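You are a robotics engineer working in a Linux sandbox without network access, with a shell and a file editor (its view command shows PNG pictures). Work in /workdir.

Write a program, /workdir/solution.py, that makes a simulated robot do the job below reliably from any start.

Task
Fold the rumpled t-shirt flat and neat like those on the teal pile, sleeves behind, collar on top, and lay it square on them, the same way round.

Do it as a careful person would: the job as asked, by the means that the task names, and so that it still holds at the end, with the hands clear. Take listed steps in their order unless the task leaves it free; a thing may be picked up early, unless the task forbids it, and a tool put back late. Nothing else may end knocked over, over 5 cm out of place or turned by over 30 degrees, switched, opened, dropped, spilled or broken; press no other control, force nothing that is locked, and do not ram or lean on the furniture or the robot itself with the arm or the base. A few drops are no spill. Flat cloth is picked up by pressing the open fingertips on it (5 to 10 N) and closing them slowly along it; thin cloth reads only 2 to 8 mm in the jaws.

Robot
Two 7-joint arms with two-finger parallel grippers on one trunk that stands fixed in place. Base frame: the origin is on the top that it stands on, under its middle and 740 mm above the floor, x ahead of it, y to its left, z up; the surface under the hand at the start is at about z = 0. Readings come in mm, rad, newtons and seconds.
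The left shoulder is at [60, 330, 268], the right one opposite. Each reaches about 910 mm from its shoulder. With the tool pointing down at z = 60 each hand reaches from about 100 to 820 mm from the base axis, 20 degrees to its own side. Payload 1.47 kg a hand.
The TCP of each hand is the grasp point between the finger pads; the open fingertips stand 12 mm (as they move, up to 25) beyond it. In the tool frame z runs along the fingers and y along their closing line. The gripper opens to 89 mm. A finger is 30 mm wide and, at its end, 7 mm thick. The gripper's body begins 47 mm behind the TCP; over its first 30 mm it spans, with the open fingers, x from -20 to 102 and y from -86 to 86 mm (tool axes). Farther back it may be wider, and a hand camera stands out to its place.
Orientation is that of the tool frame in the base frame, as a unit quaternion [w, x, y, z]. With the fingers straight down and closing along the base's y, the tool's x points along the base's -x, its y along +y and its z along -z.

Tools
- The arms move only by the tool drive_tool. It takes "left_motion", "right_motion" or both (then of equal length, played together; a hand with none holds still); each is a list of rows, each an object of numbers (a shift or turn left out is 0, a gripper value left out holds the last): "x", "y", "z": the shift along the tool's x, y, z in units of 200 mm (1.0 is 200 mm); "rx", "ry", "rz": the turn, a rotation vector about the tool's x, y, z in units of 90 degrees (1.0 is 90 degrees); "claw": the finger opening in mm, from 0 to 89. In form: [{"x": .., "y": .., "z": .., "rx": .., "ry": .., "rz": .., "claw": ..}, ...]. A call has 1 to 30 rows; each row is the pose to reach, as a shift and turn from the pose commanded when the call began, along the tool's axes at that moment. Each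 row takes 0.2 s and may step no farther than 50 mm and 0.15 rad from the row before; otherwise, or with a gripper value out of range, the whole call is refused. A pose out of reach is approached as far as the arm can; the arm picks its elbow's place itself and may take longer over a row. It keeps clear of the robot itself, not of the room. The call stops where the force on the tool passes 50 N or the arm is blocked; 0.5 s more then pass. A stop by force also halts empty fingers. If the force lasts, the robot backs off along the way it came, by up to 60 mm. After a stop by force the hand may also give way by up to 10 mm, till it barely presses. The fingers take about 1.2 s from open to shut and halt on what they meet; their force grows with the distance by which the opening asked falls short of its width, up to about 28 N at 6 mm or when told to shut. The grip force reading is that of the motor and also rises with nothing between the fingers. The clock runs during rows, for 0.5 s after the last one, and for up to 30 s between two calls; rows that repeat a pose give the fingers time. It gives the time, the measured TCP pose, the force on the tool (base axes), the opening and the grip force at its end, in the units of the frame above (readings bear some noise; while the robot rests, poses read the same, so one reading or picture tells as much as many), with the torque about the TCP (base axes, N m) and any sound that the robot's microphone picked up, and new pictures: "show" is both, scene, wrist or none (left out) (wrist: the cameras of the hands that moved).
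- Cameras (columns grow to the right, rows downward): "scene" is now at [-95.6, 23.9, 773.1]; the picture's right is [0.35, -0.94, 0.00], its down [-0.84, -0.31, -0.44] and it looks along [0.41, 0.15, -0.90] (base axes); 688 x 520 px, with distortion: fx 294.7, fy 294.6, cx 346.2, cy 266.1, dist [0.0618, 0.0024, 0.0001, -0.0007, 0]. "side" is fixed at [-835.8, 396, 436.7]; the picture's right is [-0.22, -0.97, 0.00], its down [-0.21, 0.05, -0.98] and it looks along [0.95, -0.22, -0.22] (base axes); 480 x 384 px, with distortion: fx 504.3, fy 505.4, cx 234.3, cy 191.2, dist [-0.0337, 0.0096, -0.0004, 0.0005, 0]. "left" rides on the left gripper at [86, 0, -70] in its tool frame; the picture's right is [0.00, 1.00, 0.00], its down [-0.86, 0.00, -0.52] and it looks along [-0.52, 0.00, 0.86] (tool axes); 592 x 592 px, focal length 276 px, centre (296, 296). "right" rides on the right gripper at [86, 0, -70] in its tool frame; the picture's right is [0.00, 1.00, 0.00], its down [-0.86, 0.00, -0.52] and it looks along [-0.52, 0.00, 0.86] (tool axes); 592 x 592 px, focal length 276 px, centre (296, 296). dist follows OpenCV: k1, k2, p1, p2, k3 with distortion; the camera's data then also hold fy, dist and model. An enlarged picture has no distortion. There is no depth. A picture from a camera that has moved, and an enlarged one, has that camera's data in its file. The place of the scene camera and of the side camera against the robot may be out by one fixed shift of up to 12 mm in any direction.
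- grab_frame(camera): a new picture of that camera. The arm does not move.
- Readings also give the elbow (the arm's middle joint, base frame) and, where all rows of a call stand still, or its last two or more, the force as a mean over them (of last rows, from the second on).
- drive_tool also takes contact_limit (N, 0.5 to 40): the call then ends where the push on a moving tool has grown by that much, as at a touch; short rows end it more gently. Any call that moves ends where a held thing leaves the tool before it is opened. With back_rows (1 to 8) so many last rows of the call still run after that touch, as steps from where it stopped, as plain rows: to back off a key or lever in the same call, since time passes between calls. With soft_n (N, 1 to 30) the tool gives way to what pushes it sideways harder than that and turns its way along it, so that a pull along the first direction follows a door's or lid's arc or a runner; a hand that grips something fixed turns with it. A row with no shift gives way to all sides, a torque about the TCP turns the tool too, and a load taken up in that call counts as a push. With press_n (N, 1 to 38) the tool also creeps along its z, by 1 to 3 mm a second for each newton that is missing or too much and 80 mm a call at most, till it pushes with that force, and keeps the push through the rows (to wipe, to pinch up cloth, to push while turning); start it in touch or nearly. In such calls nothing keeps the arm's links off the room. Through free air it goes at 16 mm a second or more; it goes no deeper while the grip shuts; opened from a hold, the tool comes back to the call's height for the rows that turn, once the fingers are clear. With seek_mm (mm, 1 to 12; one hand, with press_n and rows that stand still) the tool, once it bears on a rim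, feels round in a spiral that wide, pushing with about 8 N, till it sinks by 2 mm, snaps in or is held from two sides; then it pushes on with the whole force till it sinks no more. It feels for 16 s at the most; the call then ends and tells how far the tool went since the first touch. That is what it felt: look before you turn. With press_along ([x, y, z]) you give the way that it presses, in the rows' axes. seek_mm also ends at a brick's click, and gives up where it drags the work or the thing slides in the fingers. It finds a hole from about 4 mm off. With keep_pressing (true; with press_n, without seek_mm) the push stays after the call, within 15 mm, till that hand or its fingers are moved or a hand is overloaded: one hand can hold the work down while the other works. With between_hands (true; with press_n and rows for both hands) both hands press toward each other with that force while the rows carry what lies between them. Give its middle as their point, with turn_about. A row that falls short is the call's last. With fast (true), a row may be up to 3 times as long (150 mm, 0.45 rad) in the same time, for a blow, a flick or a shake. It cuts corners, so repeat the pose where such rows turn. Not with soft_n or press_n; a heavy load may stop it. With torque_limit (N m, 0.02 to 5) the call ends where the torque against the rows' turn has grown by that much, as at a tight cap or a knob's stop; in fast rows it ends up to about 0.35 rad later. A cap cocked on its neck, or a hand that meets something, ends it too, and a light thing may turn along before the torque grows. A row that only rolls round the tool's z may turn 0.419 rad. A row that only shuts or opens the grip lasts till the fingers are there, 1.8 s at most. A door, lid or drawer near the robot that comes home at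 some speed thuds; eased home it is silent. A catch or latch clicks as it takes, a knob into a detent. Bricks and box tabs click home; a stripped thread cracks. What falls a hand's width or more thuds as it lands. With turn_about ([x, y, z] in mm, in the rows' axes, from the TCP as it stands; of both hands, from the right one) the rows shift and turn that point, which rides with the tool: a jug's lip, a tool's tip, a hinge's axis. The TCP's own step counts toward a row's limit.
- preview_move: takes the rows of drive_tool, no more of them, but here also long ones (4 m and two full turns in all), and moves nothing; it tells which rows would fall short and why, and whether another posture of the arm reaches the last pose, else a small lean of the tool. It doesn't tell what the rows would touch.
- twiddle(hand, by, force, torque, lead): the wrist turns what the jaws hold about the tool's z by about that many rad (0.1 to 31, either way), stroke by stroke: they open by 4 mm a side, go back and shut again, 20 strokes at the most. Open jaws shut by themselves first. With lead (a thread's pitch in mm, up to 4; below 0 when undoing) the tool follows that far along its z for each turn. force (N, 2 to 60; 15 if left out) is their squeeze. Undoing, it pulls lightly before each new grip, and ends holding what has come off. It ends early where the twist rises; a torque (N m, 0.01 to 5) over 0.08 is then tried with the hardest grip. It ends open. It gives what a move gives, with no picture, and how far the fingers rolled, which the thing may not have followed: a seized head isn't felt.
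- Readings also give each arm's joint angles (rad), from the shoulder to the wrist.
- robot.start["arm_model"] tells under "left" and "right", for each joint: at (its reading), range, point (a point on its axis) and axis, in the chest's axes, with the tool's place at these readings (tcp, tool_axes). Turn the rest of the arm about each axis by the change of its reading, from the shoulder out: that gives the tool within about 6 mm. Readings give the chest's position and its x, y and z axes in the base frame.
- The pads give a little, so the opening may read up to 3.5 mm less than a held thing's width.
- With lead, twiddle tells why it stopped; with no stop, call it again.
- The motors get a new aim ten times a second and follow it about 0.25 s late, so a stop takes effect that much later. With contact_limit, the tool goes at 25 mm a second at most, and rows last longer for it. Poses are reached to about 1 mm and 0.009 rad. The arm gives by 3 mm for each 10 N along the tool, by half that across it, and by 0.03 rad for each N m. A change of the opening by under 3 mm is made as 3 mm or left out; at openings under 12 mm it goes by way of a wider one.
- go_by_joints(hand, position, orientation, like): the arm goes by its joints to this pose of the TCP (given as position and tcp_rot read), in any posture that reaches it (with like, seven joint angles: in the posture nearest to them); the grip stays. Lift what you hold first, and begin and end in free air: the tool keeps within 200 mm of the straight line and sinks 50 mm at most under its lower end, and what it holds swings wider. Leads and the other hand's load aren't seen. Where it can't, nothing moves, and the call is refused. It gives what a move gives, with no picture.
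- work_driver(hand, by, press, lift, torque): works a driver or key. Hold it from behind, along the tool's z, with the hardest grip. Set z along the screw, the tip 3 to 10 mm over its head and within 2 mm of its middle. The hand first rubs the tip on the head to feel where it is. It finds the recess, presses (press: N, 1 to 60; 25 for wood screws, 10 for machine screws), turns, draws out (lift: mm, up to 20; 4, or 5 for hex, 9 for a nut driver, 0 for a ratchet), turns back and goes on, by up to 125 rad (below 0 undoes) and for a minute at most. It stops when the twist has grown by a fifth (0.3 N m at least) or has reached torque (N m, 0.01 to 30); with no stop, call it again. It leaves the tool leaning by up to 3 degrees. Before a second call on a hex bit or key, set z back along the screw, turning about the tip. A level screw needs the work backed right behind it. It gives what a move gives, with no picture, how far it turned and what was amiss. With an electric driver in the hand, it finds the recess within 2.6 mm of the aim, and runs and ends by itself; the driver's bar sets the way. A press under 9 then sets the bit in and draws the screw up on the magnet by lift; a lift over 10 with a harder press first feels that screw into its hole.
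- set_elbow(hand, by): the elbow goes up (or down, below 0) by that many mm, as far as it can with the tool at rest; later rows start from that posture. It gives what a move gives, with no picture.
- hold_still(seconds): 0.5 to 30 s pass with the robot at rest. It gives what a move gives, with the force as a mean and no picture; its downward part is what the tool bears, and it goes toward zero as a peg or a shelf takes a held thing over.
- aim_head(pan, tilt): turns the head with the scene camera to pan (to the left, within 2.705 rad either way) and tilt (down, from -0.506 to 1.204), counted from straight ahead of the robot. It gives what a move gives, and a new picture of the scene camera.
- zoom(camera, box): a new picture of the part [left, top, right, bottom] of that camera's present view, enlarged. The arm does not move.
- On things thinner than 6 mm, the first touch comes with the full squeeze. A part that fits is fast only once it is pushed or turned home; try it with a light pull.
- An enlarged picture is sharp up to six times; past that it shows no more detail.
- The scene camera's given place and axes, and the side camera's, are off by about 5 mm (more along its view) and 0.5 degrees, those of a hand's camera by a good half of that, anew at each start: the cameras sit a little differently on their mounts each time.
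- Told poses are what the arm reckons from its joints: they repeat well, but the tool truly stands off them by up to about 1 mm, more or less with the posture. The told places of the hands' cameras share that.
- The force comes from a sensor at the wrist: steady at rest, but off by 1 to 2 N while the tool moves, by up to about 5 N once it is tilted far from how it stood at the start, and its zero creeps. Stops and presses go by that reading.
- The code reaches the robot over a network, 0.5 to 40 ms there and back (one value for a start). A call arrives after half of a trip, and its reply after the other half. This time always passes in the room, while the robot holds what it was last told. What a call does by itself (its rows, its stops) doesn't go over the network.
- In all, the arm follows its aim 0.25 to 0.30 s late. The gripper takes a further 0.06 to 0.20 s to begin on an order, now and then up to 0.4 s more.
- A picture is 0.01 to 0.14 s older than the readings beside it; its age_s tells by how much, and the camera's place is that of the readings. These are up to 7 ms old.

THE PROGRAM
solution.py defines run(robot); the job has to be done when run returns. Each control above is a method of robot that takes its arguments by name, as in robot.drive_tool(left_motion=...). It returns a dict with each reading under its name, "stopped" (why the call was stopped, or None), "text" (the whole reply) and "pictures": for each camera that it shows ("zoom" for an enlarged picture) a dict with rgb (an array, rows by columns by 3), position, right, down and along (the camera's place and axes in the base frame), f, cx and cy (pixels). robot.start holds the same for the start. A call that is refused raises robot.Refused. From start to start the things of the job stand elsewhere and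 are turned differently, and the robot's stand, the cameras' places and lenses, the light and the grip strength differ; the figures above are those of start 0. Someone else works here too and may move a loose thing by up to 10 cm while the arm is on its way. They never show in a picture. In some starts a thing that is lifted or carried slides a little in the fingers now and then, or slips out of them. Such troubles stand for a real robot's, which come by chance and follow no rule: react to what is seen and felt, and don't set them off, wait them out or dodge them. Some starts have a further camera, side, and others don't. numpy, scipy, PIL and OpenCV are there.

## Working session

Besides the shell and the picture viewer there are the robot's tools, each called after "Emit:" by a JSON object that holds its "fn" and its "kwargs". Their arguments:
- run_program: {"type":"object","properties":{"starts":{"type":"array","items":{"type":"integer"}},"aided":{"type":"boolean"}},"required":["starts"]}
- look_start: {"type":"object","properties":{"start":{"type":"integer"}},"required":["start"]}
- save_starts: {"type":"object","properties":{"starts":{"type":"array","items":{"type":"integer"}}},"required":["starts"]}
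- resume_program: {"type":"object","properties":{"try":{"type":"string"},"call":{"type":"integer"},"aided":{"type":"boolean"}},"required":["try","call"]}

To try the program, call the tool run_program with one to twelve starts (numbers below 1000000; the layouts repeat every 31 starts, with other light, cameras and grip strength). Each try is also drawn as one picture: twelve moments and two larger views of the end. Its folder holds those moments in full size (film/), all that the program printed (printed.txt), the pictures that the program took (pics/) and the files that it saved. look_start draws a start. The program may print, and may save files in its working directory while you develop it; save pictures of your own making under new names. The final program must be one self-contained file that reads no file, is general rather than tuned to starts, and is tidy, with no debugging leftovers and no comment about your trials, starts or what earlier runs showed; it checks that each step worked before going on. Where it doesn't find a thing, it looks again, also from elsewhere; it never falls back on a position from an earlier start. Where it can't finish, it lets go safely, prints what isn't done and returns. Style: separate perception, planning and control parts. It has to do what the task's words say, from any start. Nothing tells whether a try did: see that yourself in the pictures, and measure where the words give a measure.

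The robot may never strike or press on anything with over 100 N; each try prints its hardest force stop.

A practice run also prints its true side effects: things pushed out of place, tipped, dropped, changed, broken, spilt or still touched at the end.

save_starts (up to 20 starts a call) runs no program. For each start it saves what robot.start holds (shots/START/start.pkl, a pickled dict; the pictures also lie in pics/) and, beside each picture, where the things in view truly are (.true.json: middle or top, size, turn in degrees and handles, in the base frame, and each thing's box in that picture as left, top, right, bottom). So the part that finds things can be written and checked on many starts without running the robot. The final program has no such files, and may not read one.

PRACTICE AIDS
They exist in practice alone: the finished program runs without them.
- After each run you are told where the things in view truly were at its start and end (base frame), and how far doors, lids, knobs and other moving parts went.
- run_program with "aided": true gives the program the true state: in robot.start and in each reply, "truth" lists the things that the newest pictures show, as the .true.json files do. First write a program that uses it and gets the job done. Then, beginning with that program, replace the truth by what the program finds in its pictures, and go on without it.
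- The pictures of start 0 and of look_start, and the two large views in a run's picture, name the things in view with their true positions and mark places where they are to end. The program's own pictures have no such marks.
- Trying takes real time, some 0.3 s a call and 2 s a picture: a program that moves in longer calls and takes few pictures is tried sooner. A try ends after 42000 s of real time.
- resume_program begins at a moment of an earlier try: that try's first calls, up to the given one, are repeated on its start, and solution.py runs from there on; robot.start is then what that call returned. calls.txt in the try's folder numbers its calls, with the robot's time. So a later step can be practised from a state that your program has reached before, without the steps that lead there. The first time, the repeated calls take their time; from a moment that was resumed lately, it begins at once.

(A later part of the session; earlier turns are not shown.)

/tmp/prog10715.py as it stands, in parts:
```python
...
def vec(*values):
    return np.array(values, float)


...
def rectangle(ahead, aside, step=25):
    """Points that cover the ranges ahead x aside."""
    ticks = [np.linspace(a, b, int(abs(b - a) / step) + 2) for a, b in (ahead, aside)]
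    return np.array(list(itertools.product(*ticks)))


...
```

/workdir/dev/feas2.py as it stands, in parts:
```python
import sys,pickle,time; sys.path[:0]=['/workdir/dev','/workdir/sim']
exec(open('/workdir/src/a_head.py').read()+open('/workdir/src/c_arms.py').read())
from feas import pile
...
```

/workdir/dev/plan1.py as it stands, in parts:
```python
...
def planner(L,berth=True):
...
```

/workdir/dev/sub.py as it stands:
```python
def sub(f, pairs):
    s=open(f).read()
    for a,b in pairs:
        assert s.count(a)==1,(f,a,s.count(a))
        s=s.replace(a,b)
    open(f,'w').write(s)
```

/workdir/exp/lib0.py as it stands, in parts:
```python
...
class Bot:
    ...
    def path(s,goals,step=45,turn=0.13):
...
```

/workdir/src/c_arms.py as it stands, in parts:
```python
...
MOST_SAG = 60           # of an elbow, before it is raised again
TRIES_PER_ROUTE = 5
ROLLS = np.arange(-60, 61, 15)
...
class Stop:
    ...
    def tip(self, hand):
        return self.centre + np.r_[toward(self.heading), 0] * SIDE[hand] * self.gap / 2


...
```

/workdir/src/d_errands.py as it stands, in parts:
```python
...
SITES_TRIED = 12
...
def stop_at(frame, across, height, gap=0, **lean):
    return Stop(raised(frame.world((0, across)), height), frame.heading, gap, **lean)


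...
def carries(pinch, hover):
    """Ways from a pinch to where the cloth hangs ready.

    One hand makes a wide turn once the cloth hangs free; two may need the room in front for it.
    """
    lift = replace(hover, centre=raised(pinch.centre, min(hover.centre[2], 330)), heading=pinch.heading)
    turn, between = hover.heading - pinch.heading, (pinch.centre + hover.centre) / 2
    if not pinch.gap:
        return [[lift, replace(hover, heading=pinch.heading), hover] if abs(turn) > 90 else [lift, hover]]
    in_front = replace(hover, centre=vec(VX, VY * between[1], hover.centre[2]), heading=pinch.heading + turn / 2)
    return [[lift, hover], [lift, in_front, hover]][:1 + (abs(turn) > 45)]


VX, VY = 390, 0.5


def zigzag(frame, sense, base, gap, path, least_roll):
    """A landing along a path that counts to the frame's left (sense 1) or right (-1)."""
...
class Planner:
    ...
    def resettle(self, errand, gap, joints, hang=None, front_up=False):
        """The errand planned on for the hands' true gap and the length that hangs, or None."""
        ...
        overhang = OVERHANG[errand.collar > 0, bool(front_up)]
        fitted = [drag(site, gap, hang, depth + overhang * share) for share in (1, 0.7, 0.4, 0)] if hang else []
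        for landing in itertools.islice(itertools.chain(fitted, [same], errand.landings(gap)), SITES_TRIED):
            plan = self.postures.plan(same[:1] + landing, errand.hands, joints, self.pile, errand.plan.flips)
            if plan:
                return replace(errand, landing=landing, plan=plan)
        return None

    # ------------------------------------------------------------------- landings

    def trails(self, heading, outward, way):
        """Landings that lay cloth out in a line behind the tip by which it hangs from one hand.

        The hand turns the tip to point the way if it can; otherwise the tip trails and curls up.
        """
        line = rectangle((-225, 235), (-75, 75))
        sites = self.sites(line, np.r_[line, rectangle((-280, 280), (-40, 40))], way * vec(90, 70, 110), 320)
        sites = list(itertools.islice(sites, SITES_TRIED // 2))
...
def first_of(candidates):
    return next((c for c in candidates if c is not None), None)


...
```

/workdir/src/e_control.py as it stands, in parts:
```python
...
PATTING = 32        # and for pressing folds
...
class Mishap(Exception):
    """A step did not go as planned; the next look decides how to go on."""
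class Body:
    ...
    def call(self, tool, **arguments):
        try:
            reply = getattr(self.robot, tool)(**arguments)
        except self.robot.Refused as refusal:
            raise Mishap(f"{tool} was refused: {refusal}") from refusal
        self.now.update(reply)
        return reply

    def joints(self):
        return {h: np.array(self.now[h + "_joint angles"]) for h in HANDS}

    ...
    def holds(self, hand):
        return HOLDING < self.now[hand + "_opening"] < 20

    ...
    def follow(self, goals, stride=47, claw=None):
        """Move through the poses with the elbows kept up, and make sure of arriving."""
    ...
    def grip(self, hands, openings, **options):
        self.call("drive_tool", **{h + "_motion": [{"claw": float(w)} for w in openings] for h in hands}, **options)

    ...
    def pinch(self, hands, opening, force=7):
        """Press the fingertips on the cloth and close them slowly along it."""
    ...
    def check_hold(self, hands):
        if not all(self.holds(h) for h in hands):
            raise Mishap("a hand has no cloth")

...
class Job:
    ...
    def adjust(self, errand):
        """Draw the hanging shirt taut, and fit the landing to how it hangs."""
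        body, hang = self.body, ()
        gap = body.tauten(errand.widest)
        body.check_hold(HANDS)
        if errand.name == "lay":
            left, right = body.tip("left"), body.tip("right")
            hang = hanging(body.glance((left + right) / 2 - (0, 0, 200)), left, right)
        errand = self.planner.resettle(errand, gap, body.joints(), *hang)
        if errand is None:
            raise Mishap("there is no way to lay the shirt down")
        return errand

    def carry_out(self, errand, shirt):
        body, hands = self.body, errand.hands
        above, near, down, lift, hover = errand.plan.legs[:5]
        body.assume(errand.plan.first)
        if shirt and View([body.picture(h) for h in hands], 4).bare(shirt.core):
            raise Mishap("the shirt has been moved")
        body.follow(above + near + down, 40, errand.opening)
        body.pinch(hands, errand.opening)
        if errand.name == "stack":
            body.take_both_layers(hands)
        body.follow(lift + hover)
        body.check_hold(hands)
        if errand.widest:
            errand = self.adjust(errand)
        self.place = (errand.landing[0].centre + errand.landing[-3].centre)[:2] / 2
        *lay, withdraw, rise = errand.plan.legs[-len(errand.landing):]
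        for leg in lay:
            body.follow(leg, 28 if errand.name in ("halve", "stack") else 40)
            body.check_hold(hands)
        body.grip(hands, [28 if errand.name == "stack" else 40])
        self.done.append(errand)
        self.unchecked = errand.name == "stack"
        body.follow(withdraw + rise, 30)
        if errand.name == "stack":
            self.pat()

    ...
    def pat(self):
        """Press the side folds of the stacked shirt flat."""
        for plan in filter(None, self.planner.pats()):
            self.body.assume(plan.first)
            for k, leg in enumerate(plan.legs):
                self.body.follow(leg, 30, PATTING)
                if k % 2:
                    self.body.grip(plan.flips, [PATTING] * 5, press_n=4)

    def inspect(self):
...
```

```bash
cd /workdir; cat src/b_sight.py; ls dev; cat dev/overlay.py dev/x15.py; cat dev/runmock.py; cat dev/cover.py
```

```text
# ===================================================================== the garment

# A folded shirt's own frame has its origin in the middle, and the collar ahead.
PACK_LENGTH, PACK_WIDTH = 226, 188
PILE_TOP = 42
PILE_OUTLINE = [(95, 0), (98, 28), (105, 48), (95, 59), (84, 87), (-97, 82), (-108, 68), (-110, 0)]
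PILE_PRINT = vec(-26, 0)

# Half of the open shirt's upper edge, from the middle of the collar.
NECK_OUTLINE = [(0, 0), (3, 30), (12, 52), (0, 64), (-27, 140)]
BODY_WIDTH, BODY_LENGTH, SLEEVE_SPAN = 320, 412, 526
SHOULDER_SPAN, HEM_SPAN, FOLD_SPAN = 250, 272, 245      # between the two hands' pinches
PRINT_RADIUS, PRINT_TO_FOLD = 28, 83
FOLD_DRIFT = 9          # a fold forms so much farther from the robot than it is pinched
HALF_OPEN = 69000       # least area of a shirt on which a hem or shoulders can be told


# ====================================================================== perception

CELL = 2                # size of a cell in the maps of the table
MAP_CORNER = vec(-100, -900)
GRID = MAP_CORNER + CELL * np.moveaxis(np.indices((400, 900)), 0, -1)
NUDGES = np.array(list(itertools.product((0, -1, 1), (0, -1, 1), (0, -0.6, 0.6))))


def pixels(picture, points):
    """Where points of the base frame show in a picture."""
    rays = points - picture["position"]
    depth = np.maximum(rays @ picture["along"], 1)
    return np.stack([picture["f"] * (rays @ picture[axis]) / depth + picture[centre] - 0.5
                     for axis, centre in (("right", "cx"), ("down", "cy"))], -1)


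def sample(layer, points):
    """The values of a map at places on the table."""
    cells = np.round((np.asarray(points) - MAP_CORNER) / CELL).astype(int)
    return layer[tuple(np.clip(cells[..., i], 0, layer.shape[i] - 1) for i in (0, 1))]


def hull_mask(points):
    """The cells within the convex hull of the points."""
    cells = np.round((points - MAP_CORNER) / CELL).astype(np.int32)[:, ::-1].copy()
    return cv2.fillConvexPoly(np.zeros(GRID.shape[:2], np.uint8), cv2.convexHull(cells), 1) > 0


def depth_inside(mask):
    """How far each cell lies inside the mask."""
    return CELL * cv2.distanceTransform(mask.astype(np.uint8), cv2.DIST_L2, 5)


def blobs(mask, least_area):
    """The connected parts of a mask, largest first."""
    count, labels, stats, _ = cv2.connectedComponentsWithStats(mask.astype(np.uint8))
    areas = stats[:, cv2.CC_STAT_AREA]
    return [labels == i for i in sorted(range(1, count), key=lambda i: -areas[i]) if areas[i] >= least_area]


def straight_line(points, least_length):
    """The line through most of the points as a frame, or None if they cover too little of it."""
    if len(points) < 20:
        return None
    pairs = itertools.combinations(points[np.linspace(0, len(points) - 1, 12).astype(int)], 2)
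    on = max((np.abs(Frame(a, heading_of(b - a)).local(points)[:, 1]) < 4 for a, b in pairs), key=np.sum)
    middle = points[on].mean(0)
    line = Frame(middle, heading_of(np.linalg.svd(points[on] - middle, full_matrices=False)[2][0]))
    covered = 10 * len(np.unique(line.local(points[on])[:, 0] // 10))
    return line if covered >= least_length else None


def sort_colours(rgb):
    """Masks of the cloth, the wooden top and the print on the cloth."""
    smooth = cv2.GaussianBlur(np.ascontiguousarray(rgb), (0, 0), 0.7).astype(np.float32)
    chroma = smooth / (smooth.sum(2, keepdims=True) + 12)
    r, g, b = chroma.transpose(2, 0, 1)
    teal = (np.minimum(g, 1.15 * b) - r > 0.11) & (g > 0.72 * b)
    teal = ndimage.binary_dilation(ndimage.binary_opening(teal), iterations=2, mask=g > r + 0.02)
    warm = (r - b > 0.13) & (r - g > 0.03)
    yellow = g - b > (np.median((g - b)[warm]) + 0.055 if warm.any() else 0.2)
    wood = warm & ~yellow
    nooks = cv2.morphologyEx(teal.astype(np.uint8), cv2.MORPH_CLOSE, np.ones((45, 45))) > 0
    cloth = teal | ndimage.binary_dilation(ndimage.binary_opening(nooks & yellow & ~teal, iterations=3))
    for hole in blobs(ndimage.binary_fill_holes(cloth) & ~cloth, 1):
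        if wood[hole].mean() < 0.5:
            cloth |= hole
    return cloth, wood & ~cloth, cloth & ~teal & (r > b + 0.1)


def colours_at(picture, points):
    """The masks of sort_colours at a grid of points in the base frame."""
    places = pixels(picture, points).astype(np.float32)
    return [cv2.remap(mask.astype(np.float32), places, None, cv2.INTER_LINEAR) > 0.5
            for mask in sort_colours(picture["rgb"])]


def pile_points(pile, margin):
    half = vec(PACK_LENGTH, PACK_WIDTH) / 2 + margin
    return pile.world(rectangle((-half[0], half[0]), (-half[1], half[1]), 10))


class View:
    """What pictures show on a level plane, as maps; a known pile is blanked out."""

    def __init__(self, pictures, height, pile=None):
        self.cloth, self.wood, self.ink = (np.zeros(GRID.shape[:2], bool) for _ in range(3))
        for picture in pictures:
            cloth, wood, ink = colours_at(picture, raised(GRID, height))
            if pile is not None:
                eye, foot = np.array(picture["position"]), pile_points(pile, 10)
                top = eye[:2] + (foot - eye[:2]) * (eye[2] - height) / (eye[2] - PILE_TOP)
                cloth &= ~hull_mask(np.r_[foot, top])
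            self.cloth |= cloth
            self.wood |= wood
            self.ink |= ink & cloth
        self.cloth &= ~self.wood

    def prints(self):
        """The cells of each print in view."""
        return [GRID[blob] for blob in blobs(self.ink, 800 / CELL ** 2)]

    def bare(self, points):
        """Whether the wood shows at places that ought to be covered."""
        return len(points) > 0 and sample(self.wood, points).mean() > 0.06


class Outline:
    """The edge of cloth regions, as far as it stands against the wood."""

    def __init__(self, regions, wood):
        points, normals, bearings = [], [], []
        for region in regions:
            contour = max(cv2.findContours(region.astype(np.uint8), cv2.RETR_EXTERNAL,
                                           cv2.CHAIN_APPROX_NONE)[0], key=len)
            edge = ndimage.gaussian_filter1d(MAP_CORNER + CELL * contour[:, 0, ::-1], 1, 0, mode="wrap")
            near, far = (unit(np.roll(edge, k, 0) - np.roll(edge, -k, 0)) @ [[0, 1], [-1, 0]] for k in (3, 22))
            outward = 1 if sample(region, edge + 5 * near).mean() < 0.5 else -1
            points.append(edge + outward * near * CELL / 2)
            normals.append(outward * near)
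            bearings.append(heading_of(outward * far))
        self.points, self.normals, self.bearings = map(np.concatenate, (points, normals, bearings))
        self.seen = sample(depth_inside(~wood), self.points) < 14

    def seeds(self):
        """Frames all along the edge, heading outward."""
        return np.c_[self.points, self.bearings][::2]

    def fit(self, half_shape, seeds):
        """The frame in which a symmetric shape lies best on the edge, and its misfit."""
        corners = np.array(half_shape, float)
        sides = [(np.linspace(a, b, int(norm(b - a) / 7) + 2)[1:], unit(b - a) @ [[0, -1], [1, 0]])
                 for a, b in zip(corners, corners[1:])]
        shape = np.concatenate([np.c_[run, np.tile(normal, (len(run), 1))] for run, normal in sides])
        shape = np.r_[shape, shape * (1, -1, 1, -1)]
        spots, normals = shape[:, 0] + 1j * shape[:, 1], shape[:, 2] + 1j * shape[:, 3]
        tree = cKDTree(np.c_[self.points, 10 * self.normals])

        def misfit(poses):
            turn = np.exp(1j * np.radians(poses[..., 2:]))
            at, facing = poses[..., :1] + 1j * poses[..., 1:2] + turn * spots, 10 * turn * normals
            apart = tree.query(np.stack([at.real, at.imag, facing.real, facing.imag], -1),
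                               distance_upper_bound=20)[0]
            return np.minimum(apart, 20).mean(-1)

        poses = seeds[np.argsort(misfit(seeds))[:10]]
        for step in (6, 6, 4, 4, 2, 2, 1, 1, 0.5):
            tries = poses[:, None] + step * NUDGES
            poses = tries[np.arange(len(poses)), misfit(tries).argmin(1)]
        best = poses[misfit(poses).argmin()]
        return Frame(best[:2], wrap(best[2])), misfit(best)

    def nearest(self, place):
        return self.points[norm(self.points - place).argmin()]

    def facing(self, heading):
        """The points at which the edge faces this way."""
        return self.points[self.normals @ toward(heading) > 0.85]


def find_table(view):
    """The cells of the wooden top."""
    wood = ndimage.binary_opening(view.wood, iterations=4)
    parts = blobs(wood | ndimage.binary_dilation(view.cloth, iterations=4), 1)
    return hull_mask(GRID[parts[0] & wood]) if parts and (parts[0] & wood).any() else None


def find_pile(pictures, height=PILE_TOP - 5):
    """The frame of the pile's top shirt, told by its print and its outline, or None."""
    view = View(pictures, height)
    regions, found = blobs(view.cloth, 8000 / CELL ** 2), []
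    for middle in [cells.mean(0) for cells in view.prints() if regions]:
        seeds = np.array([(*(middle - PILE_PRINT[0] * toward(h)), h) for h in range(0, 360, 6)])
        frame, misfit = Outline(regions, view.wood).fit(PILE_OUTLINE, seeds)
        if misfit < 11 and norm(frame.local(middle) - PILE_PRINT) < 20:
            found.append((misfit, frame))
    return min(found, key=lambda f: f[0])[1] if found else None


class Shirt:
    """The loose shirt as it lies on the table."""

    def __init__(self, view, region, table):
        self.view, self.region, self.table, self.cells = view, region, table, GRID[region]
        self.outline = Outline([region], view.wood)
        self.middle = (self.cells.min(0) + self.cells.max(0)) / 2
        self.core = GRID[depth_inside(region) > 20]
        self.area = len(self.cells) * CELL ** 2

    @classmethod
    def find(cls, pictures, table, pile):
        view = View(pictures, 4, pile)
        regions = [r for r in blobs(view.cloth, 9000 / CELL ** 2) if table[r].mean() > 0.3]
        return cls(view, regions[0], table) if regions else None

    def inward(self, point, depth):
        """A place so far inside the edge point, and the heading in which that sticks out."""
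        out = unit(point - self.cells[norm(self.cells - point) < 45].mean(0))
        return point - depth * out, heading_of(out)

    def hidden(self):
        """The points of the outline that lie on the table and were not seen against it."""
        return self.outline.points[~self.outline.seen & (sample(depth_inside(self.table), self.outline.points) > 15)]

    def covers(self, frame, ahead, aside):
        return sample(self.region, frame.world(rectangle(ahead, aside, 10))).mean() > 0.96

    def bulk(self, points):
        """The area of cloth around each point; it is small where a part sticks out."""
        return cKDTree(self.cells[::4]).query_ball_point(points, 45, return_length=True) * 4 * CELL ** 2

    def corners(self):
        """Where along the outline parts stick out, the most pointed first."""
        edge, found = self.outline.points, []
        bulk = self.bulk(edge)
        for i in np.argsort(bulk):
            if bulk[i] < 2500 and all(norm(edge[i] - edge[k]) > 60 for k in found):
                found.append(i)
        return found

    def tips(self, held, way):
        """Places to hang the shirt from, the pointed and outlying ones first.

        What hung lowest is a free corner, so places far from the line last held count most.
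        Of two alike, the one is chosen that turns the shirt round when it is drawn this way.
        """
        edge, tips = self.outline.points[self.outline.seen], []
        hung = 0 if held is None else norm(edge[:, None] - held).min(1) - 0.15 * way * edge[:, 1]
        for point in edge[np.argsort(self.bulk(edge) / 20 - norm(edge - self.cells.mean(0)) - 1.5 * hung)]:
            if all(norm(point - other) > 70 for other in tips):
                tips.append(point)
        return tips[:6]

    def ends(self):
        """The two places on the edge that lie farthest apart."""
        edge = self.outline.points[::2]
        apart = norm(edge[:, None] - edge)
        return edge[list(np.unravel_index(apart.argmax(), apart.shape))]

    def shoulders(self):
        """Where to pinch the shoulders, if the collar's shape shows in the outline."""
        neck, misfit = self.outline.fit(NECK_OUTLINE, self.outline.seeds())
        if misfit > 4.2 or not self.covers(neck, (-90, -45), (-90, 90)):
            return None
        ahead = np.interp(SHOULDER_SPAN / 2, *np.array(NECK_OUTLINE).T[::-1])
        edges = [self.outline.nearest(neck.world((ahead, side * SHOULDER_SPAN / 2))) for side in (1, -1)]
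        return np.array(edges) - 14 * toward(neck.heading)

    def hem(self):
        """Where to pinch the hem: a straight edge that leaves a long one at a square corner."""
        edge, ends, found = self.outline.points, self.ends(), []
        for a, b in itertools.permutations(self.corners(), 2):
            length = norm(edge[a] - edge[b])
            if not 205 < length < BODY_WIDTH + 10:
                continue
            way = 1 if (b - a) % len(edge) < len(edge) / 2 else -1
            run = edge[(a + way * np.arange(way * (b - a) % len(edge))) % len(edge)]
            back = edge[(a - way * np.arange(5, 90)) % len(edge)]
            line = straight_line(run[norm(run - edge[a]) < 0.66 * length], 0.45 * length)
            side = straight_line(back, 120)
            if line is None or side is None:
                continue
            aslant = abs(wrap(2 * (line.heading - side.heading) - 180)) / 2
            dents = line.local(run[8:])[:, 1] * np.sign(line.local(side.origin)[1])
            was_held = norm(ends - edge[b]).min() < 30
            if aslant < 28 and -56 < dents.min() and dents.max() < (55 if was_held and aslant < 10 else 16):
                doubt = aslant + 2 * dents.max() - dents.min() / 3 + 15 * (not was_held)
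                square = edge[a] + 20 * unit(line.origin - edge[a]) + 11 * unit(side.origin - edge[a])
                found.append((doubt, [square, self.inward(edge[b], 24)[0]]))
        return np.array(min(found, key=lambda f: f[0])[1]) if found else None

    def body(self, heading):
        """The frame on the middle line of a shirt that lies open along this heading.

        It heads to the end at which sleeves stand out; if none do, the heading is kept.
        """
        guess, sides = Frame(self.cells.mean(0), heading), []
        for side in (1, -1):
            points = self.outline.facing(heading + 90 * side)
            sides.append(straight_line(points[np.abs(guess.local(points)[:, 1] - side * 155) < 40], 70))
        if not all(sides):
            return None
        turns = [wrap(2 * (line.heading - heading)) / 2 for line in sides]
        body = Frame((sides[0].origin + sides[1].origin) / 2, heading + np.mean(turns))
        width = body.local(sides[0].origin)[1] - body.local(sides[1].origin)[1]
        if abs(turns[0] - turns[1]) > 20 or not -45 < width - BODY_WIDTH < 20:
            return None
        cells = body.local(self.cells)
        sleeves = cells[np.abs(cells[:, 1]) > BODY_WIDTH / 2 + 10, 0] - np.median(cells[:, 0])
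        reverse = len(sleeves) > 600 / CELL ** 2 and np.median(sleeves) < -40
        return Frame(body.origin, body.heading + 180 * reverse)

    def print_in(self, frame):
        """The print's middle in a frame that heads to the collar, told by its lower rim."""
        for cells in map(frame.local, self.view.prints()):
            rim = np.percentile(cells[:, 0], 1)
            return vec(rim + PRINT_RADIUS, np.median(cells[cells[:, 0] < rim + PRINT_RADIUS, 1]))
        return None

    def fold_line(self, body):
        """The frame on the line about which to halve the open shirt, if its front is up."""
        middle = self.print_in(body)
        if middle is None or abs(middle[1]) > 30:
            return None
        below = PRINT_TO_FOLD + FOLD_DRIFT * toward(body.heading)[0]
        fold = Frame(body.world((middle[0] - below, middle[1] / 2)), body.heading)
        chest = fold.world(rectangle((50, 145), (-90, 90), 10))
        return fold if self.covers(fold, (-30, 50), (-130, 130)) and not self.view.bare(chest) else None

    def end_places(self, body, end, span):
        """Where to pinch the open shirt at its collar end (1) or its hem (-1)."""
        cells, places = body.local(GRID[self.region & self.table]), []
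        for aside in (span / 2, -span / 2):
            strip = cells[np.abs(cells[:, 1] - aside) < 4, 0]
            if not len(strip):
                return None
            places.append((end * ((end * strip).max() - 15), aside))
        return body.world(places)

    def pack(self, heading):
        """The frame of the shirt if it lies neatly halved, front up, with its collar about this way."""
        fold = straight_line(self.outline.facing(heading + 180), 170)
        if fold is None:
            return None
        frame = Frame(fold.origin, heading + wrap(2 * (fold.heading - 90 - heading)) / 2)
        middle, cells = self.print_in(frame), frame.local(self.cells)
        if middle is None:
            return None
        length = cells[np.abs(cells[:, 1] - middle[1]) < 70, 0].max()
        pack = Frame(frame.world((length / 2, middle[1])), frame.heading)
        neat = abs(length - PACK_LENGTH) < 22 and abs(middle[0] - length / 2 - PILE_PRINT[0]) < 22
        return pack if neat and not self.view.bare(pack.world(rectangle((-90, 60), (-135, 135), 10))) else None


def hanging(picture, left, right):
    """How far the shirt hangs down between two points, and whether it shows its whole back."""
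    across, down = np.meshgrid(np.linspace(0.1, 0.9, 50), np.arange(30, BODY_LENGTH + 15, 4))
    cloth, _, ink = colours_at(picture, left + across[..., None] * (right - left) - down[..., None] * vec(0, 0, 1))
    length = max(down[cloth.mean(1) > 0.2, 0], default=BODY_LENGTH)
    return max(length, 300), cloth[down < 325].mean() > 0.97 and ink.sum() < 20


class Stack:
    """The pile with the folded shirt on it."""

    def __init__(self, picture, near):
        self.view = View([picture], PILE_TOP + 15)
        self.regions = [GRID[region] for region in blobs(self.view.cloth, 15000 / CELL ** 2)]
        self.cells = min(self.regions, key=lambda cells: norm(cells.mean(0) - near), default=None)

    def faults(self, pile):
        """What is wrong with the shirt, in words."""
        if len(self.regions) != 1:
            return ["it is not on the pile"]
        faults, cells, size = [], pile.local(self.cells), vec(PACK_LENGTH, PACK_WIDTH)
        if (np.abs(cells).max(0) > size / 2 + 18).any() or (np.ptp(cells, axis=0) > size + 27).any():
            faults.append("it sticks out over the pile")
        if not any((np.abs(pile.local(ink.mean(0)) - PILE_PRINT) < (26, 20)).all() for ink in self.view.prints()):
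            faults.append("its front is not on top in the middle")
        return faults

__pycache__
an1.py
an2.py
an3.py
arm.py
cal1.py
cal2.py
cover.py
feas.py
feas2.py
final.py
hemreach.py
log.sh
looks.py
model.py
overlay.py
packs.py
pilecheck.py
plan1.py
rolls.py
runmock.py
s34.py
skew.py
starts.py
states.py
sub.py
why2.py
why3.py
why4.py
why5.py
why6.py
why7.py
whyfail.py
x10.py
x11.py
x12.py
x13.py
x14.py
x15.py


# ---- development overlay
import os, pickle, time
DEV = dict(t0=time.time(), n=0, truth=None, hook=None, calls=0, legs=0)
try:
    START = int(os.path.basename(os.getcwd()).split('start')[1].split('_')[0])
except Exception:
    START = -1
_print = print
def print(*a):
    head = f"[{DEV.get('t', 0):.0f}s/{time.time() - DEV['t0']:.0f}/#{DEV['calls']}]"
    if START >= 0:
        with open('log.txt', 'a') as f: _print(head, *a, file=f)
    else: _print(head, *a, flush=True)
def keep(tag, pic, **more):
    DEV['n'] += 1
    if START >= 0 or DEV.get('dir'):
        name = f"{DEV.get('dir', '.')}/{DEV['n']:03d}_{tag.replace(' ', '')}"
        cv2.imwrite(name + '.png', pic['rgb'][..., ::-1])
        pickle.dump(dict(pic={k: v for k, v in pic.items() if k != 'rgb'}, truth=DEV['truth'], **more), open(name + '.pkl', 'wb'))
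_call = Body.call
def call(self, tool, **k):
    DEV['calls'] += 1
    r = _call(self, tool, **k); DEV['t'] = r.get('t', DEV.get('t', 0))
    if r.get('truth'): DEV['truth'] = r['truth']
    if r.get('stopped'): print('   stopped:', r['stopped'])
    for line in r.get('text', '').split('\n'):
        if tool != 'set_elbow' and any(w in line for w in ('reach', 'sound', 'slid', 'thud')): print('   !', line[:200])
    return r
Body.call = call
def state(b, tag):
    print('  ', tag, *[f"{h[0]}: {b.tip(h).round()} z={b.pose(h)[1][:, 2].round(2)} o={b.now[h + '_opening']} F={b.now[h + '_contact_force']}" for h in HANDS])
def true_shirt():
    return next((t for t in DEV['truth'] or [] if t['name'] == 'teal t-shirt'), None)
def scene(job, tag, at):
    b = job.body
    if DEV['hook']: return DEV['hook'](tag)
    d = np.array(at, float) - (-100, 0, 780); pan, tilt = np.arctan2(d[1], d[0] + 60), min(1.2, np.arctan2(-d[2], norm(d[:2])))
    if abs(pan - b.now['head pan, tilt'][0]) + abs(tilt - b.now['head pan, tilt'][1]) > 0.35: b.call('aim_head', pan=float(pan), tilt=float(tilt))
    keep(tag + '_scene', b.call('zoom', camera='scene', box=[140, 105, 548, 415])['pictures']['zoom'])
_look = Job.look
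def look(self, place):
    p = _look(self, place); pile = self.planner and self.planner.pile; e = self.done[-1] if self.done else None
    keep('look', p, pile=pile and (pile.origin, pile.heading), last=e.name if e else 'start', heading=e and e.landing[0].heading + 90 * e.collar); return p
Job.look = look
_mp = Job.measure_pile
def measure_pile(self, place):
    r = _mp(self, place)
    print('pile', r and (self.planner.pile.origin.round(1), round(self.planner.pile.heading, 1), self.planner.sides), [(t['centre'], t['yaw'] + 90) for t in DEV['truth'] or [] if t['name'].startswith('folded')])
    return r
Job.measure_pile = measure_pile
def brief(x):
    return (x.origin.round().tolist(), round(float(x.heading))) if isinstance(x, Frame) else (None if x is None else np.round(x).tolist())
def logged(name):
    f = getattr(Shirt, name)
    def g(self, *a):
        r = f(self, *a); print('     ', name, brief(r)); return r
    setattr(Shirt, name, g)
for _n in ('shoulders', 'hem', 'body', 'fold_line', 'end_places', 'pack', 'print_in'): logged(_n)
_options = Job.options
def options(self, shirt):
    if shirt:
        e = shirt.ends(); t = true_shirt()
        print(f"shirt (picture {DEV['n']}) at {shirt.middle.round()} area {len(shirt.cells) * 4 / 100:.0f} seen {shirt.outline.seen.mean():.2f} len {norm(e[0] - e[1]):.0f}")
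        if START >= 0:
            with open('states.txt', 'a') as f: f.write(f"{DEV['n']}\n")
        if t: print('      truth', {k: t[k] for k in ('own_corners', 'neck', 'top_z')})
    for e in _options(self, shirt):
        if e is None: print('   an option has no plan')
        yield e
Job.options = options
_co = Job.carry_out
def carry_out(self, e, shirt):
    print('ERRAND', e.name, e.collar, e.hands, 'pinch', e.pinch.centre.round(), round(e.pinch.heading), round(e.pinch.gap), 'landing', e.landing[0].centre.round(), e.landing[-3].centre.round(), round(e.landing[0].heading), e.plan.flips)
    DEV.update(job=self, errand=e, legs=0)
    _co(self, e, shirt)
Job.carry_out = carry_out
_pinch = Body.pinch
def pinch(self, hands, opening, force=7):
    try: _pinch(self, hands, opening, force)
    finally:
        state(self, 'pinched'); DEV['legs'] = 1
        if DEV['hook']: DEV['hook']('pinched')
        elif DEV['errand'].name in ('stack',):
            for h in hands: keep('pinched_' + h, self.picture(h))
Body.pinch = pinch
_ch = Body.check_hold
def check_hold(self, hands):
    if DEV['legs']:
        DEV['legs'] += 1; e = DEV['errand']; state(self, 'held')
        if DEV['hook'] or e.name == 'stack' or (e.name == 'halve' and DEV['legs'] in (3, 6)):
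            scene(DEV['job'], e.name, raised(e.landing[0].centre, 170))
            if e.name == 'stack' and not DEV['hook']: keep('held', self.picture(hands[0]))
    _ch(self, hands)
Body.check_hold = check_hold
_sf = Stack.faults
def faults(self, pile):
    r = _sf(self, pile); t = true_shirt(); print('STACKED', r, t)
    if self.cells is not None: print('   seen extent', pile.local(self.cells).min(0).round(), pile.local(self.cells).max(0).round(), 'prints', [pile.local(c.mean(0)).round() for c in self.view.prints()])
    if t: print('   local corners', pile.local(np.array(t.get('corners', [[0, 0]]))).round().tolist(), 'neck', pile.local(np.array(t['neck'])).round(), 'own', pile.local(np.array(t['own_corners'])).round().tolist())
    scene(DEV['job'], 'final', raised(pile.origin, 50))
    if not DEV['hook']:
        b = DEV['job'].body
        for h in HANDS: keep('final_' + h, b.picture(h))
    return r
Stack.faults = faults
_hanging = hanging
def hanging(picture, left, right):
    r = _hanging(picture, left, right); print('      hanging', r); keep('hang', picture, left=left, right=right); return r
_adj = Job.adjust
def adjust(self, e):
    e = _adj(self, e); print('      fitted', e.landing[0].centre.round(), e.landing[-3].centre.round(), round(e.landing[0].heading), round(e.landing[0].gap)); return e
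Job.adjust = adjust
_slide = Job.slide_pile
def slide_pile(self, a, b):
    print('SLIDE', a.round(), b.round()); _slide(self, a, b); state(self.body, 'slid')
Job.slide_pile = slide_pile


# ---- experiment 15
ROUNDS = 13
_pack = Shirt.pack
def pack(self, heading):
    r = _pack(self, heading); fold = straight_line(self.outline.facing(heading + 180), 120)
    if fold is None: print('      no fold edge'); return r
    frame = Frame(fold.origin, heading + wrap(2 * (fold.heading - 90 - heading)) / 2)
    middle, cells = self.print_in(frame), frame.local(self.cells)
    if middle is None: return r
    length = cells[np.abs(cells[:, 1] - middle[1]) < 70, 0].max()
    pack = Frame(frame.world((length / 2, middle[1])), frame.heading); t = true_shirt()
    print(f'      PACK {brief(pack)} length {length:.0f} print {middle[0]:.0f}', t and ('neck', brief(pack.local(np.array(t['neck']))), 'own', brief(pack.local(np.array(t['own_corners'])))))
    return r
Shirt.pack = pack
import sys,os,time,subprocess,traceback; os.environ['OMP_NUM_THREADS']='1'; sys.path[:0]=['/workdir/sim']
from mock import *; import ctl
def load(extra=()):
    import types,glob
    m=types.ModuleType('prog'); sys.modules['prog']=m
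    src=''.join(open(f).read() for f in sorted(glob.glob('/workdir/src/*.py'))+list(extra))
    open(f'/tmp/prog{os.getpid()}.py','w').write(src); exec(compile(src,f'/tmp/prog{os.getpid()}.py','exec'),m.__dict__); return m
if __name__=='__main__':
    start=int(sys.argv[1]); kw=eval('dict('+(sys.argv[2] if len(sys.argv)>2 else '')+')')
    P=load(["/workdir/dev/overlay.py"]+sys.argv[3:]); P.ROUNDS=kw.pop('rounds',8); kw.pop('cheat',0)
    P.PILE_OUTLINE=[(99,0),(103,30),(114,56),(100,94),(-114,94),(-114,0)]; P.NECK_OUTLINE=[(0,0),(4,30),(15,56),(-17,146)]
    m=Mock(start,aided=True,**{'lg':13,**kw}); m.check=lambda:None; d=f'/tmp/mock{start}'; os.system(f'rm -rf {d}; mkdir {d}'); P.DEV['dir']=d; P.DEV['hook']=lambda tag:m.shot(tag)
    _l=P.Job.options
    def options(self,shirt): m.shot('look',True); return _l(self,shirt)
    P.Job.options=options
    try: P.run(m)
    except BaseException: traceback.print_exc()
    m.shot('end',True); print(m.score()); m.save(f'/workdir/view/m{start}.png',8,250)
import sys; sys.path.insert(0,'/workdir/dev'); from plan1 import *
def mid(e): return Frame((e.landing[0].centre[:2]*100+e.landing[-3].centre[:2]*112)/212,e.landing[0].heading+90*e.collar)
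def show(e): return e and f"{mid(e).origin.round()} {e.landing[0].heading:.0f} "+''.join(str(int(P.stackable(*mid(e).origin,mid(e).heading+k))) for k in (-5,5))
for L in (range(int(sys.argv[1]),31,2) if len(sys.argv)==2 else map(int,sys.argv[2:])):
    P=planner(L); out=[]
    if not P.sides: print(L,'no sides'); continue
    t=time.time(); l=next(P.drags(275,412,390),None); site=Frame(l[2].centre[:2],l[2].heading); depth=norm(l[0].centre[:2]-site.origin)
    out.append(f"drag {site.origin.round()} {site.heading} d{depth:.0f} {time.time()-t:.0f}s")
    for c in(-1,1):
        t=time.time(); fold=Frame(site.world((0,-165 if c<0 else -190)),site.heading+90*c)
        e=P.halve(fold); out.append(f"{show(e)} {time.time()-t:.0f}s")
    out.append('pats '+str([p and p.flips for p in P.pats()]))
    print(L,EDGE[L],P.pile.origin.round(),round(P.pile.heading),' | '.join(out),flush=True)
```

```bash
cd /workdir; cat dev/sub.py; cat > /tmp/ed1.py <<'EOF'
import sys; sys.path.insert(0,'/workdir/dev')
from sub import sub
sub('/workdir/src/d_errands.py', [
('''    turn, between = hover.heading - pinch.heading, (pinch.centre + hover.centre) / 2
''','''    turn, aside = hover.heading - pinch.heading, (pinch.centre + hover.centre)[1] / 4
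'''),
('''vec(VX, VY * between[1], hover.centre[2])''','''vec(390, aside, hover.centre[2])'''),
('''

VX, VY = 390, 0.5
''',''),
('''    # ------------------------------------------------------------------- landings
''','''    def heap(self, errand, joints):
        """A plan that lifts what the hands of a failed errand hold and lowers it onto the free table, or None."""
        gap = min(errand.pinch.gap, 260)
        spot = rectangle((-90 - gap / 2, 90 + gap / 2), (-110, 110))
        sites = itertools.islice(self.sites(spot, spot, errand.landing[0].heading + vec(0, 30, -30), 280), SITES_TRIED)
        return first_of(self.postures.plan([stop_at(site, 0, height, gap) for height in (top, 60)], errand.hands,
                                           joints, self.pile, errand.plan.flips)
                        for top, site in itertools.product((540, 440), sites))

    # ------------------------------------------------------------------- landings
'''),
])
sub('/workdir/src/c_arms.py', [('TRIES_PER_ROUTE = 5','TRIES_PER_ROUTE = 8')])
sub('/workdir/src/e_control.py', [
('''        errand = self.planner.resettle(errand, gap, body.joints(), *hang)
        if errand is None:
            raise Mishap("there is no way to lay the shirt down")
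        return errand

    def carry_out(self, errand, shirt):
        body, hands = self.body, errand.hands
        above, near, down, lift, hover = errand.plan.legs[:5]
''','''        fitted = first_of(self.planner.resettle(errand, gap - slack, body.joints(), *hang) for slack in (0, 12))
        if fitted is None and gap < errand.landing[0].gap - 8:
            raise Mishap("there is no way to lay the shirt down")
        return fitted or errand

    def carry_out(self, errand, shirt):
        """Run an errand; if it fails with the shirt in the air, set that down on the table."""
        try:
            self.pick_up(errand, shirt)
            self.lay_down(self.adjust(errand) if errand.widest else errand)
        except Mishap:
            if any(self.body.holds(h) and self.body.tip(h)[2] > 120 for h in errand.hands):
                plan = self.planner.heap(errand, self.body.joints())
                if plan:
                    self.body.follow(sum(plan.legs, []), 40)
            raise

    def pick_up(self, errand, shirt):
        body, hands = self.body, errand.hands
        above, near, down, *carry = errand.plan.legs[:-len(errand.landing)]
'''),
('''        body.follow(lift + hover)
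        body.check_hold(hands)
        if errand.widest:
            errand = self.adjust(errand)
        self.place =''','''        body.follow(sum(carry, []))
        if errand.name == "draw out":
            body.call("hold_still", seconds=1)
        body.check_hold(hands)

    def lay_down(self, errand):
        body, hands = self.body, errand.hands
        self.place ='''),
('''            for k, leg in enumerate(plan.legs):
                self.body.follow(leg, 30, PATTING)
                if k % 2:
                    self.body.grip(plan.flips, [PATTING] * 5, press_n=4)
''','''            for k in range(1, len(plan.legs), 3):
                self.body.follow(sum(plan.legs[max(k - 2, 0):k + 1], []), 30, PATTING)
                self.body.grip(plan.flips, [PATTING] * 5, press_n=4)
            self.body.follow(plan.legs[-1], 30)
'''),
])
EOF
python /tmp/ed1.py; sed -n 1,200p dev/plan1.py; sed -n 1,80p sim/mock.py
```

```text
def sub(f, pairs):
    s=open(f).read()
    for a,b in pairs:
        assert s.count(a)==1,(f,a,s.count(a))
        s=s.replace(a,b)
    open(f,'w').write(s)
import sys,pickle,time,os; os.environ['OMP_NUM_THREADS']='1'; sys.path[:0]=['/workdir/dev','/workdir/sim']
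import glob; exec(''.join(open(f).read() for f in sorted(glob.glob('/workdir/src/*.py'))))
from feas import pile as truepile
from mock import EDGE,YMID
st=pickle.load(open('/workdir/shots/0/start.pkl','rb')); PS=Postures(st)
PILE=[None]
def planner(L,berth=True):
    c,yaw=truepile(L); table=(GRID[...,0]<EDGE[L])&(abs(GRID[...,1]-YMID[L])<600)
    if L==20: c=vec(98,513)
    P=Planner(PS,table,Frame(c[:2],wrap(yaw+90)))
    if berth and not P.sides:
        out=list(P.pushes(P.pile.origin,P.berth.origin)); Q=Planner(PS,table,P.berth); back=list(Q.pushes(Q.pile.origin,P.pile.origin))
        print(L,'pushes',[p and (p.flips,PS.swings(p.first,PS.rest) is not None,PS.swings(p.last,PS.rest) is not None) for p in out+back],Q.sides); P=Q
    PILE[0]=P.pile
    return P
"""Local stand-in for the robot: own cloth model, own kinematics, crude pictures."""
import numpy as np, cv2, pickle, json, sys, os, copy
from scipy.spatial.transform import Rotation as Rot
sys.path[:0]=['/workdir/sim','/workdir/tools']
from cloth import Cloth
from geo import project
from mont import mont
_g={}; exec(open('/workdir/exp/lib0.py').read(),_g); exec(open('/workdir/exp/kin.py').read(),_g)
Kin,q2R,R2q,Rz,Ry,V=[_g[k] for k in('Kin','q2R','R2q','Rz','Ry','V')]
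HANDS=('left','right')
EDGE={**{i:500 for i in range(31)},**{i:650 for i in(0,1,7,19,26)},**{i:450 for i in(3,4,5,6,12,14,18,22)},21:480,20:400}
YMID={**{i:-150 for i in range(31)},0:180,1:0,2:100,3:-50,4:50,7:60,8:-200,9:-200,11:190,13:190,15:-200,18:-170,19:-60,20:180,22:-100,23:-200,26:170,28:10,30:190,5:-90,6:-100,10:-100,12:-150,14:-150,16:-100,17:-100,21:-120,24:-100,25:-100,27:-150,29:-120}
class Refused(Exception): pass
def tipz(w): return np.interp(w,[0,40,60,89],[25,24,21,12])
def rv(R): return cv2.Rodrigues(R)[0].ravel()
def vr(w): return cv2.Rodrigues(np.asarray(w,float))[0]
def segdist(a,b,c,d):
    t=np.linspace(0,1,9)[:,None]; return np.linalg.norm((a+(b-a)*t)[:,None]-(c+(d-c)*t)[None],axis=2).min()
class Hand: pass
class Mock:
    Refused=Refused
    def __init__(s,start=0,film=None,aided=False,state=None,slips=0,**ck):
        s.rng=np.random.default_rng(start); L=s.L=start%31; s.aided=aided; s.slips=slips
        st=pickle.load(open(f'/workdir/shots/{L}/start.pkl','rb')); s.st=st
        tr=json.load(open(f'/workdir/shots/{L}/pics/000_scene.true.json'))['things']
        for c in ('left','right','side'):
            f=f'/workdir/shots/{L}/pics/000_{c}.true.json'
            if os.path.exists(f): tr+=json.load(open(f))['things']
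        pl=[t for t in tr if t['name'].startswith('folded')]; pl=max(pl,key=lambda t:t['centre'][2]) if pl else dict(centre=[130,500,31],yaw=90)
        s.pile=V(*pl['centre'][:2],0); s.pileR=Rz(pl['yaw']); s.sh0=[t for t in tr if t['name']=='teal t-shirt'][0]
        s.edge=EDGE[L]; s.ymid=YMID[L]; s.c=Cloth(**ck); s.c.K[10]=s.edge; s.t=0.; s.still=0; s.head=list(st['head pan, tilt']); s.h={}; s.warned=set()
        for h in HANDS:
            H=s.h[h]=Hand(); H.k=Kin(st,h); H.q=np.array(st[h+'_joint angles']); H.p,H.R=H.k.fk(H.q)[:2]; H.cp,H.cR=H.p.copy(),H.R.copy()
            H.w=H.wt=88.8; H.weff=88.8; H.held=None; H.trap=None; H.wstop=0; H.F=np.zeros(3); H.press=False; H.lift=0.; H.name=h
        s.film=[]; s.filmdt=film; s.nextf=0; s.tag=''; s.calls=0; s.lost=None
        if state is None: s.crumple()
        else: s.c.X[:]=state(s.c) if callable(state) else state; s.c.P[:]=s.c.X
        s.t=0.; s.start=s.reply(cams=('scene','left','right')); s.start['arm_model']=st['arm_model']
    def crumple(s):
        c=s.c; f=f'/workdir/sim/cache/cr{int(s.rng.integers(12))}_{c.n}.npy'; os.makedirs('/workdir/sim/cache',exist_ok=True)
        if not os.path.exists(f):
            e=c.K[10]; c.K[10]=1e4; i=c.at(s.rng.uniform(-120,120),s.rng.uniform(60,330)); c.W[i]=0
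            if s.rng.random()<.5: c.X[:,0]*=-1; c.P[:]=c.X
            for u,n in((V(0,0,250),170),(V(*s.rng.normal(0,40,2),-250),150)):
                c.U[i,:3]=u*c.dt
                for k in range(n): c.run(20)
            c.W[:]=1
            for k in range(200): c.run(20)
            np.save(f,c.X); c.K[10]=e
        X=np.load(f); X[:,:2]-=X[:,:2].mean(0); X[:,:3]=X[:,:3]@Rz(s.rng.uniform(0,360)).T; X[:,:2]+=s.sh0['centre'][:2]
        for k in range(60):
            d=(X[:,:3]-s.pile)@s.pileR
            if not((abs(d[:,0])<98)&(abs(d[:,1])<118)).any() and X[:,0].max()<s.edge: break
            X[:,1]+=4*np.sign(s.sh0['centre'][1]-s.pile[1]); X[:,0]-=4*(X[:,0].max()>=s.edge)
        c.X[:]=X; c.P[:]=X
    def warn(s,key,msg):
        if (key,s.calls) not in s.warned: s.warned.add((key,s.calls)); print(f'   MOCK t={s.t:.1f} {msg}')
    def ground(s,p):
        d=(p-s.pile)@s.pileR
        return 42. if abs(d[0])<97 and abs(d[1])<117 else (0. if p[0]<s.edge else -500.)
    def box(s,k,c0,c1,R,half,mu,r):
        B=s.c.BX[8*k:8*k+8]; B[0,:3]=c0; B[1:4,:3]=R.T; B[4,:3]=half; B[5,:3]=(c1-c0)/20; B[6,:3]=[(np.linalg.norm(half)+r+1)**2,mu,r]
    def tick(s,goal):
        c=s.c; X=c.X[:,:3]; k=1; act=False; s.box(0,s.pile+V(0,0,10),s.pile+V(0,0,10),s.pileR,V(89,109,26),0.6,8.0)
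        for h,H in s.h.items():
            p0,R0,w0,e0=H.p,H.R,H.w,H.weff; gp,gR=goal.get(h,(H.cp,H.cR))
            H.w=w0+np.clip(max(H.wt,H.wstop)-w0,-.75,.75)
            H.ap=getattr(H,'ap',p0); H.ap=H.ap+(gp-H.ap)*0.09; H.R=R0@vr(rv(R0.T@gR)*0.09); H.p=H.ap.copy(); R=H.R
            tips=[H.p+R@V(x,y*(H.w/2+3.5),tipz(H.w)) for x in(-15,15) for y in(-1,1)]
            gap=min(t[2]-s.ground(t)-3 for t in tips)
            if H.press: H.lift+=np.clip(-gap-H.lift,-.25,5)
            else: H.lift=max(0,-gap) if H.lift>=0 else min(H.lift,-gap) if False else max(0,-gap)
            H.p=H.p+V(0,0,H.lift); H.F=V(0,0,7. if H.press else max(0,-gap)*3.3); gap+=H.lift
            if H.F[2]>25: s.warn(h+'F',f'{h} presses {H.F[2]:.0f} N')
            if np.abs(X-H.p).max(1).min()>110 and H.held is None: H.weff=H.w; H.trap=None; continue
            if np.abs(H.p-p0).max()>.01 or np.abs(R-R0).max()>1e-4 or H.w!=w0: act=True
            Lc=(X-p0)@R0; tz=tipz(w0)
            if H.held is not None:
                if H.w>=H.wa and H.w>w0 or (H.w==H.wt and H.w>12 and H.w>H.wstop+1): s.drop(H)
                else:
```

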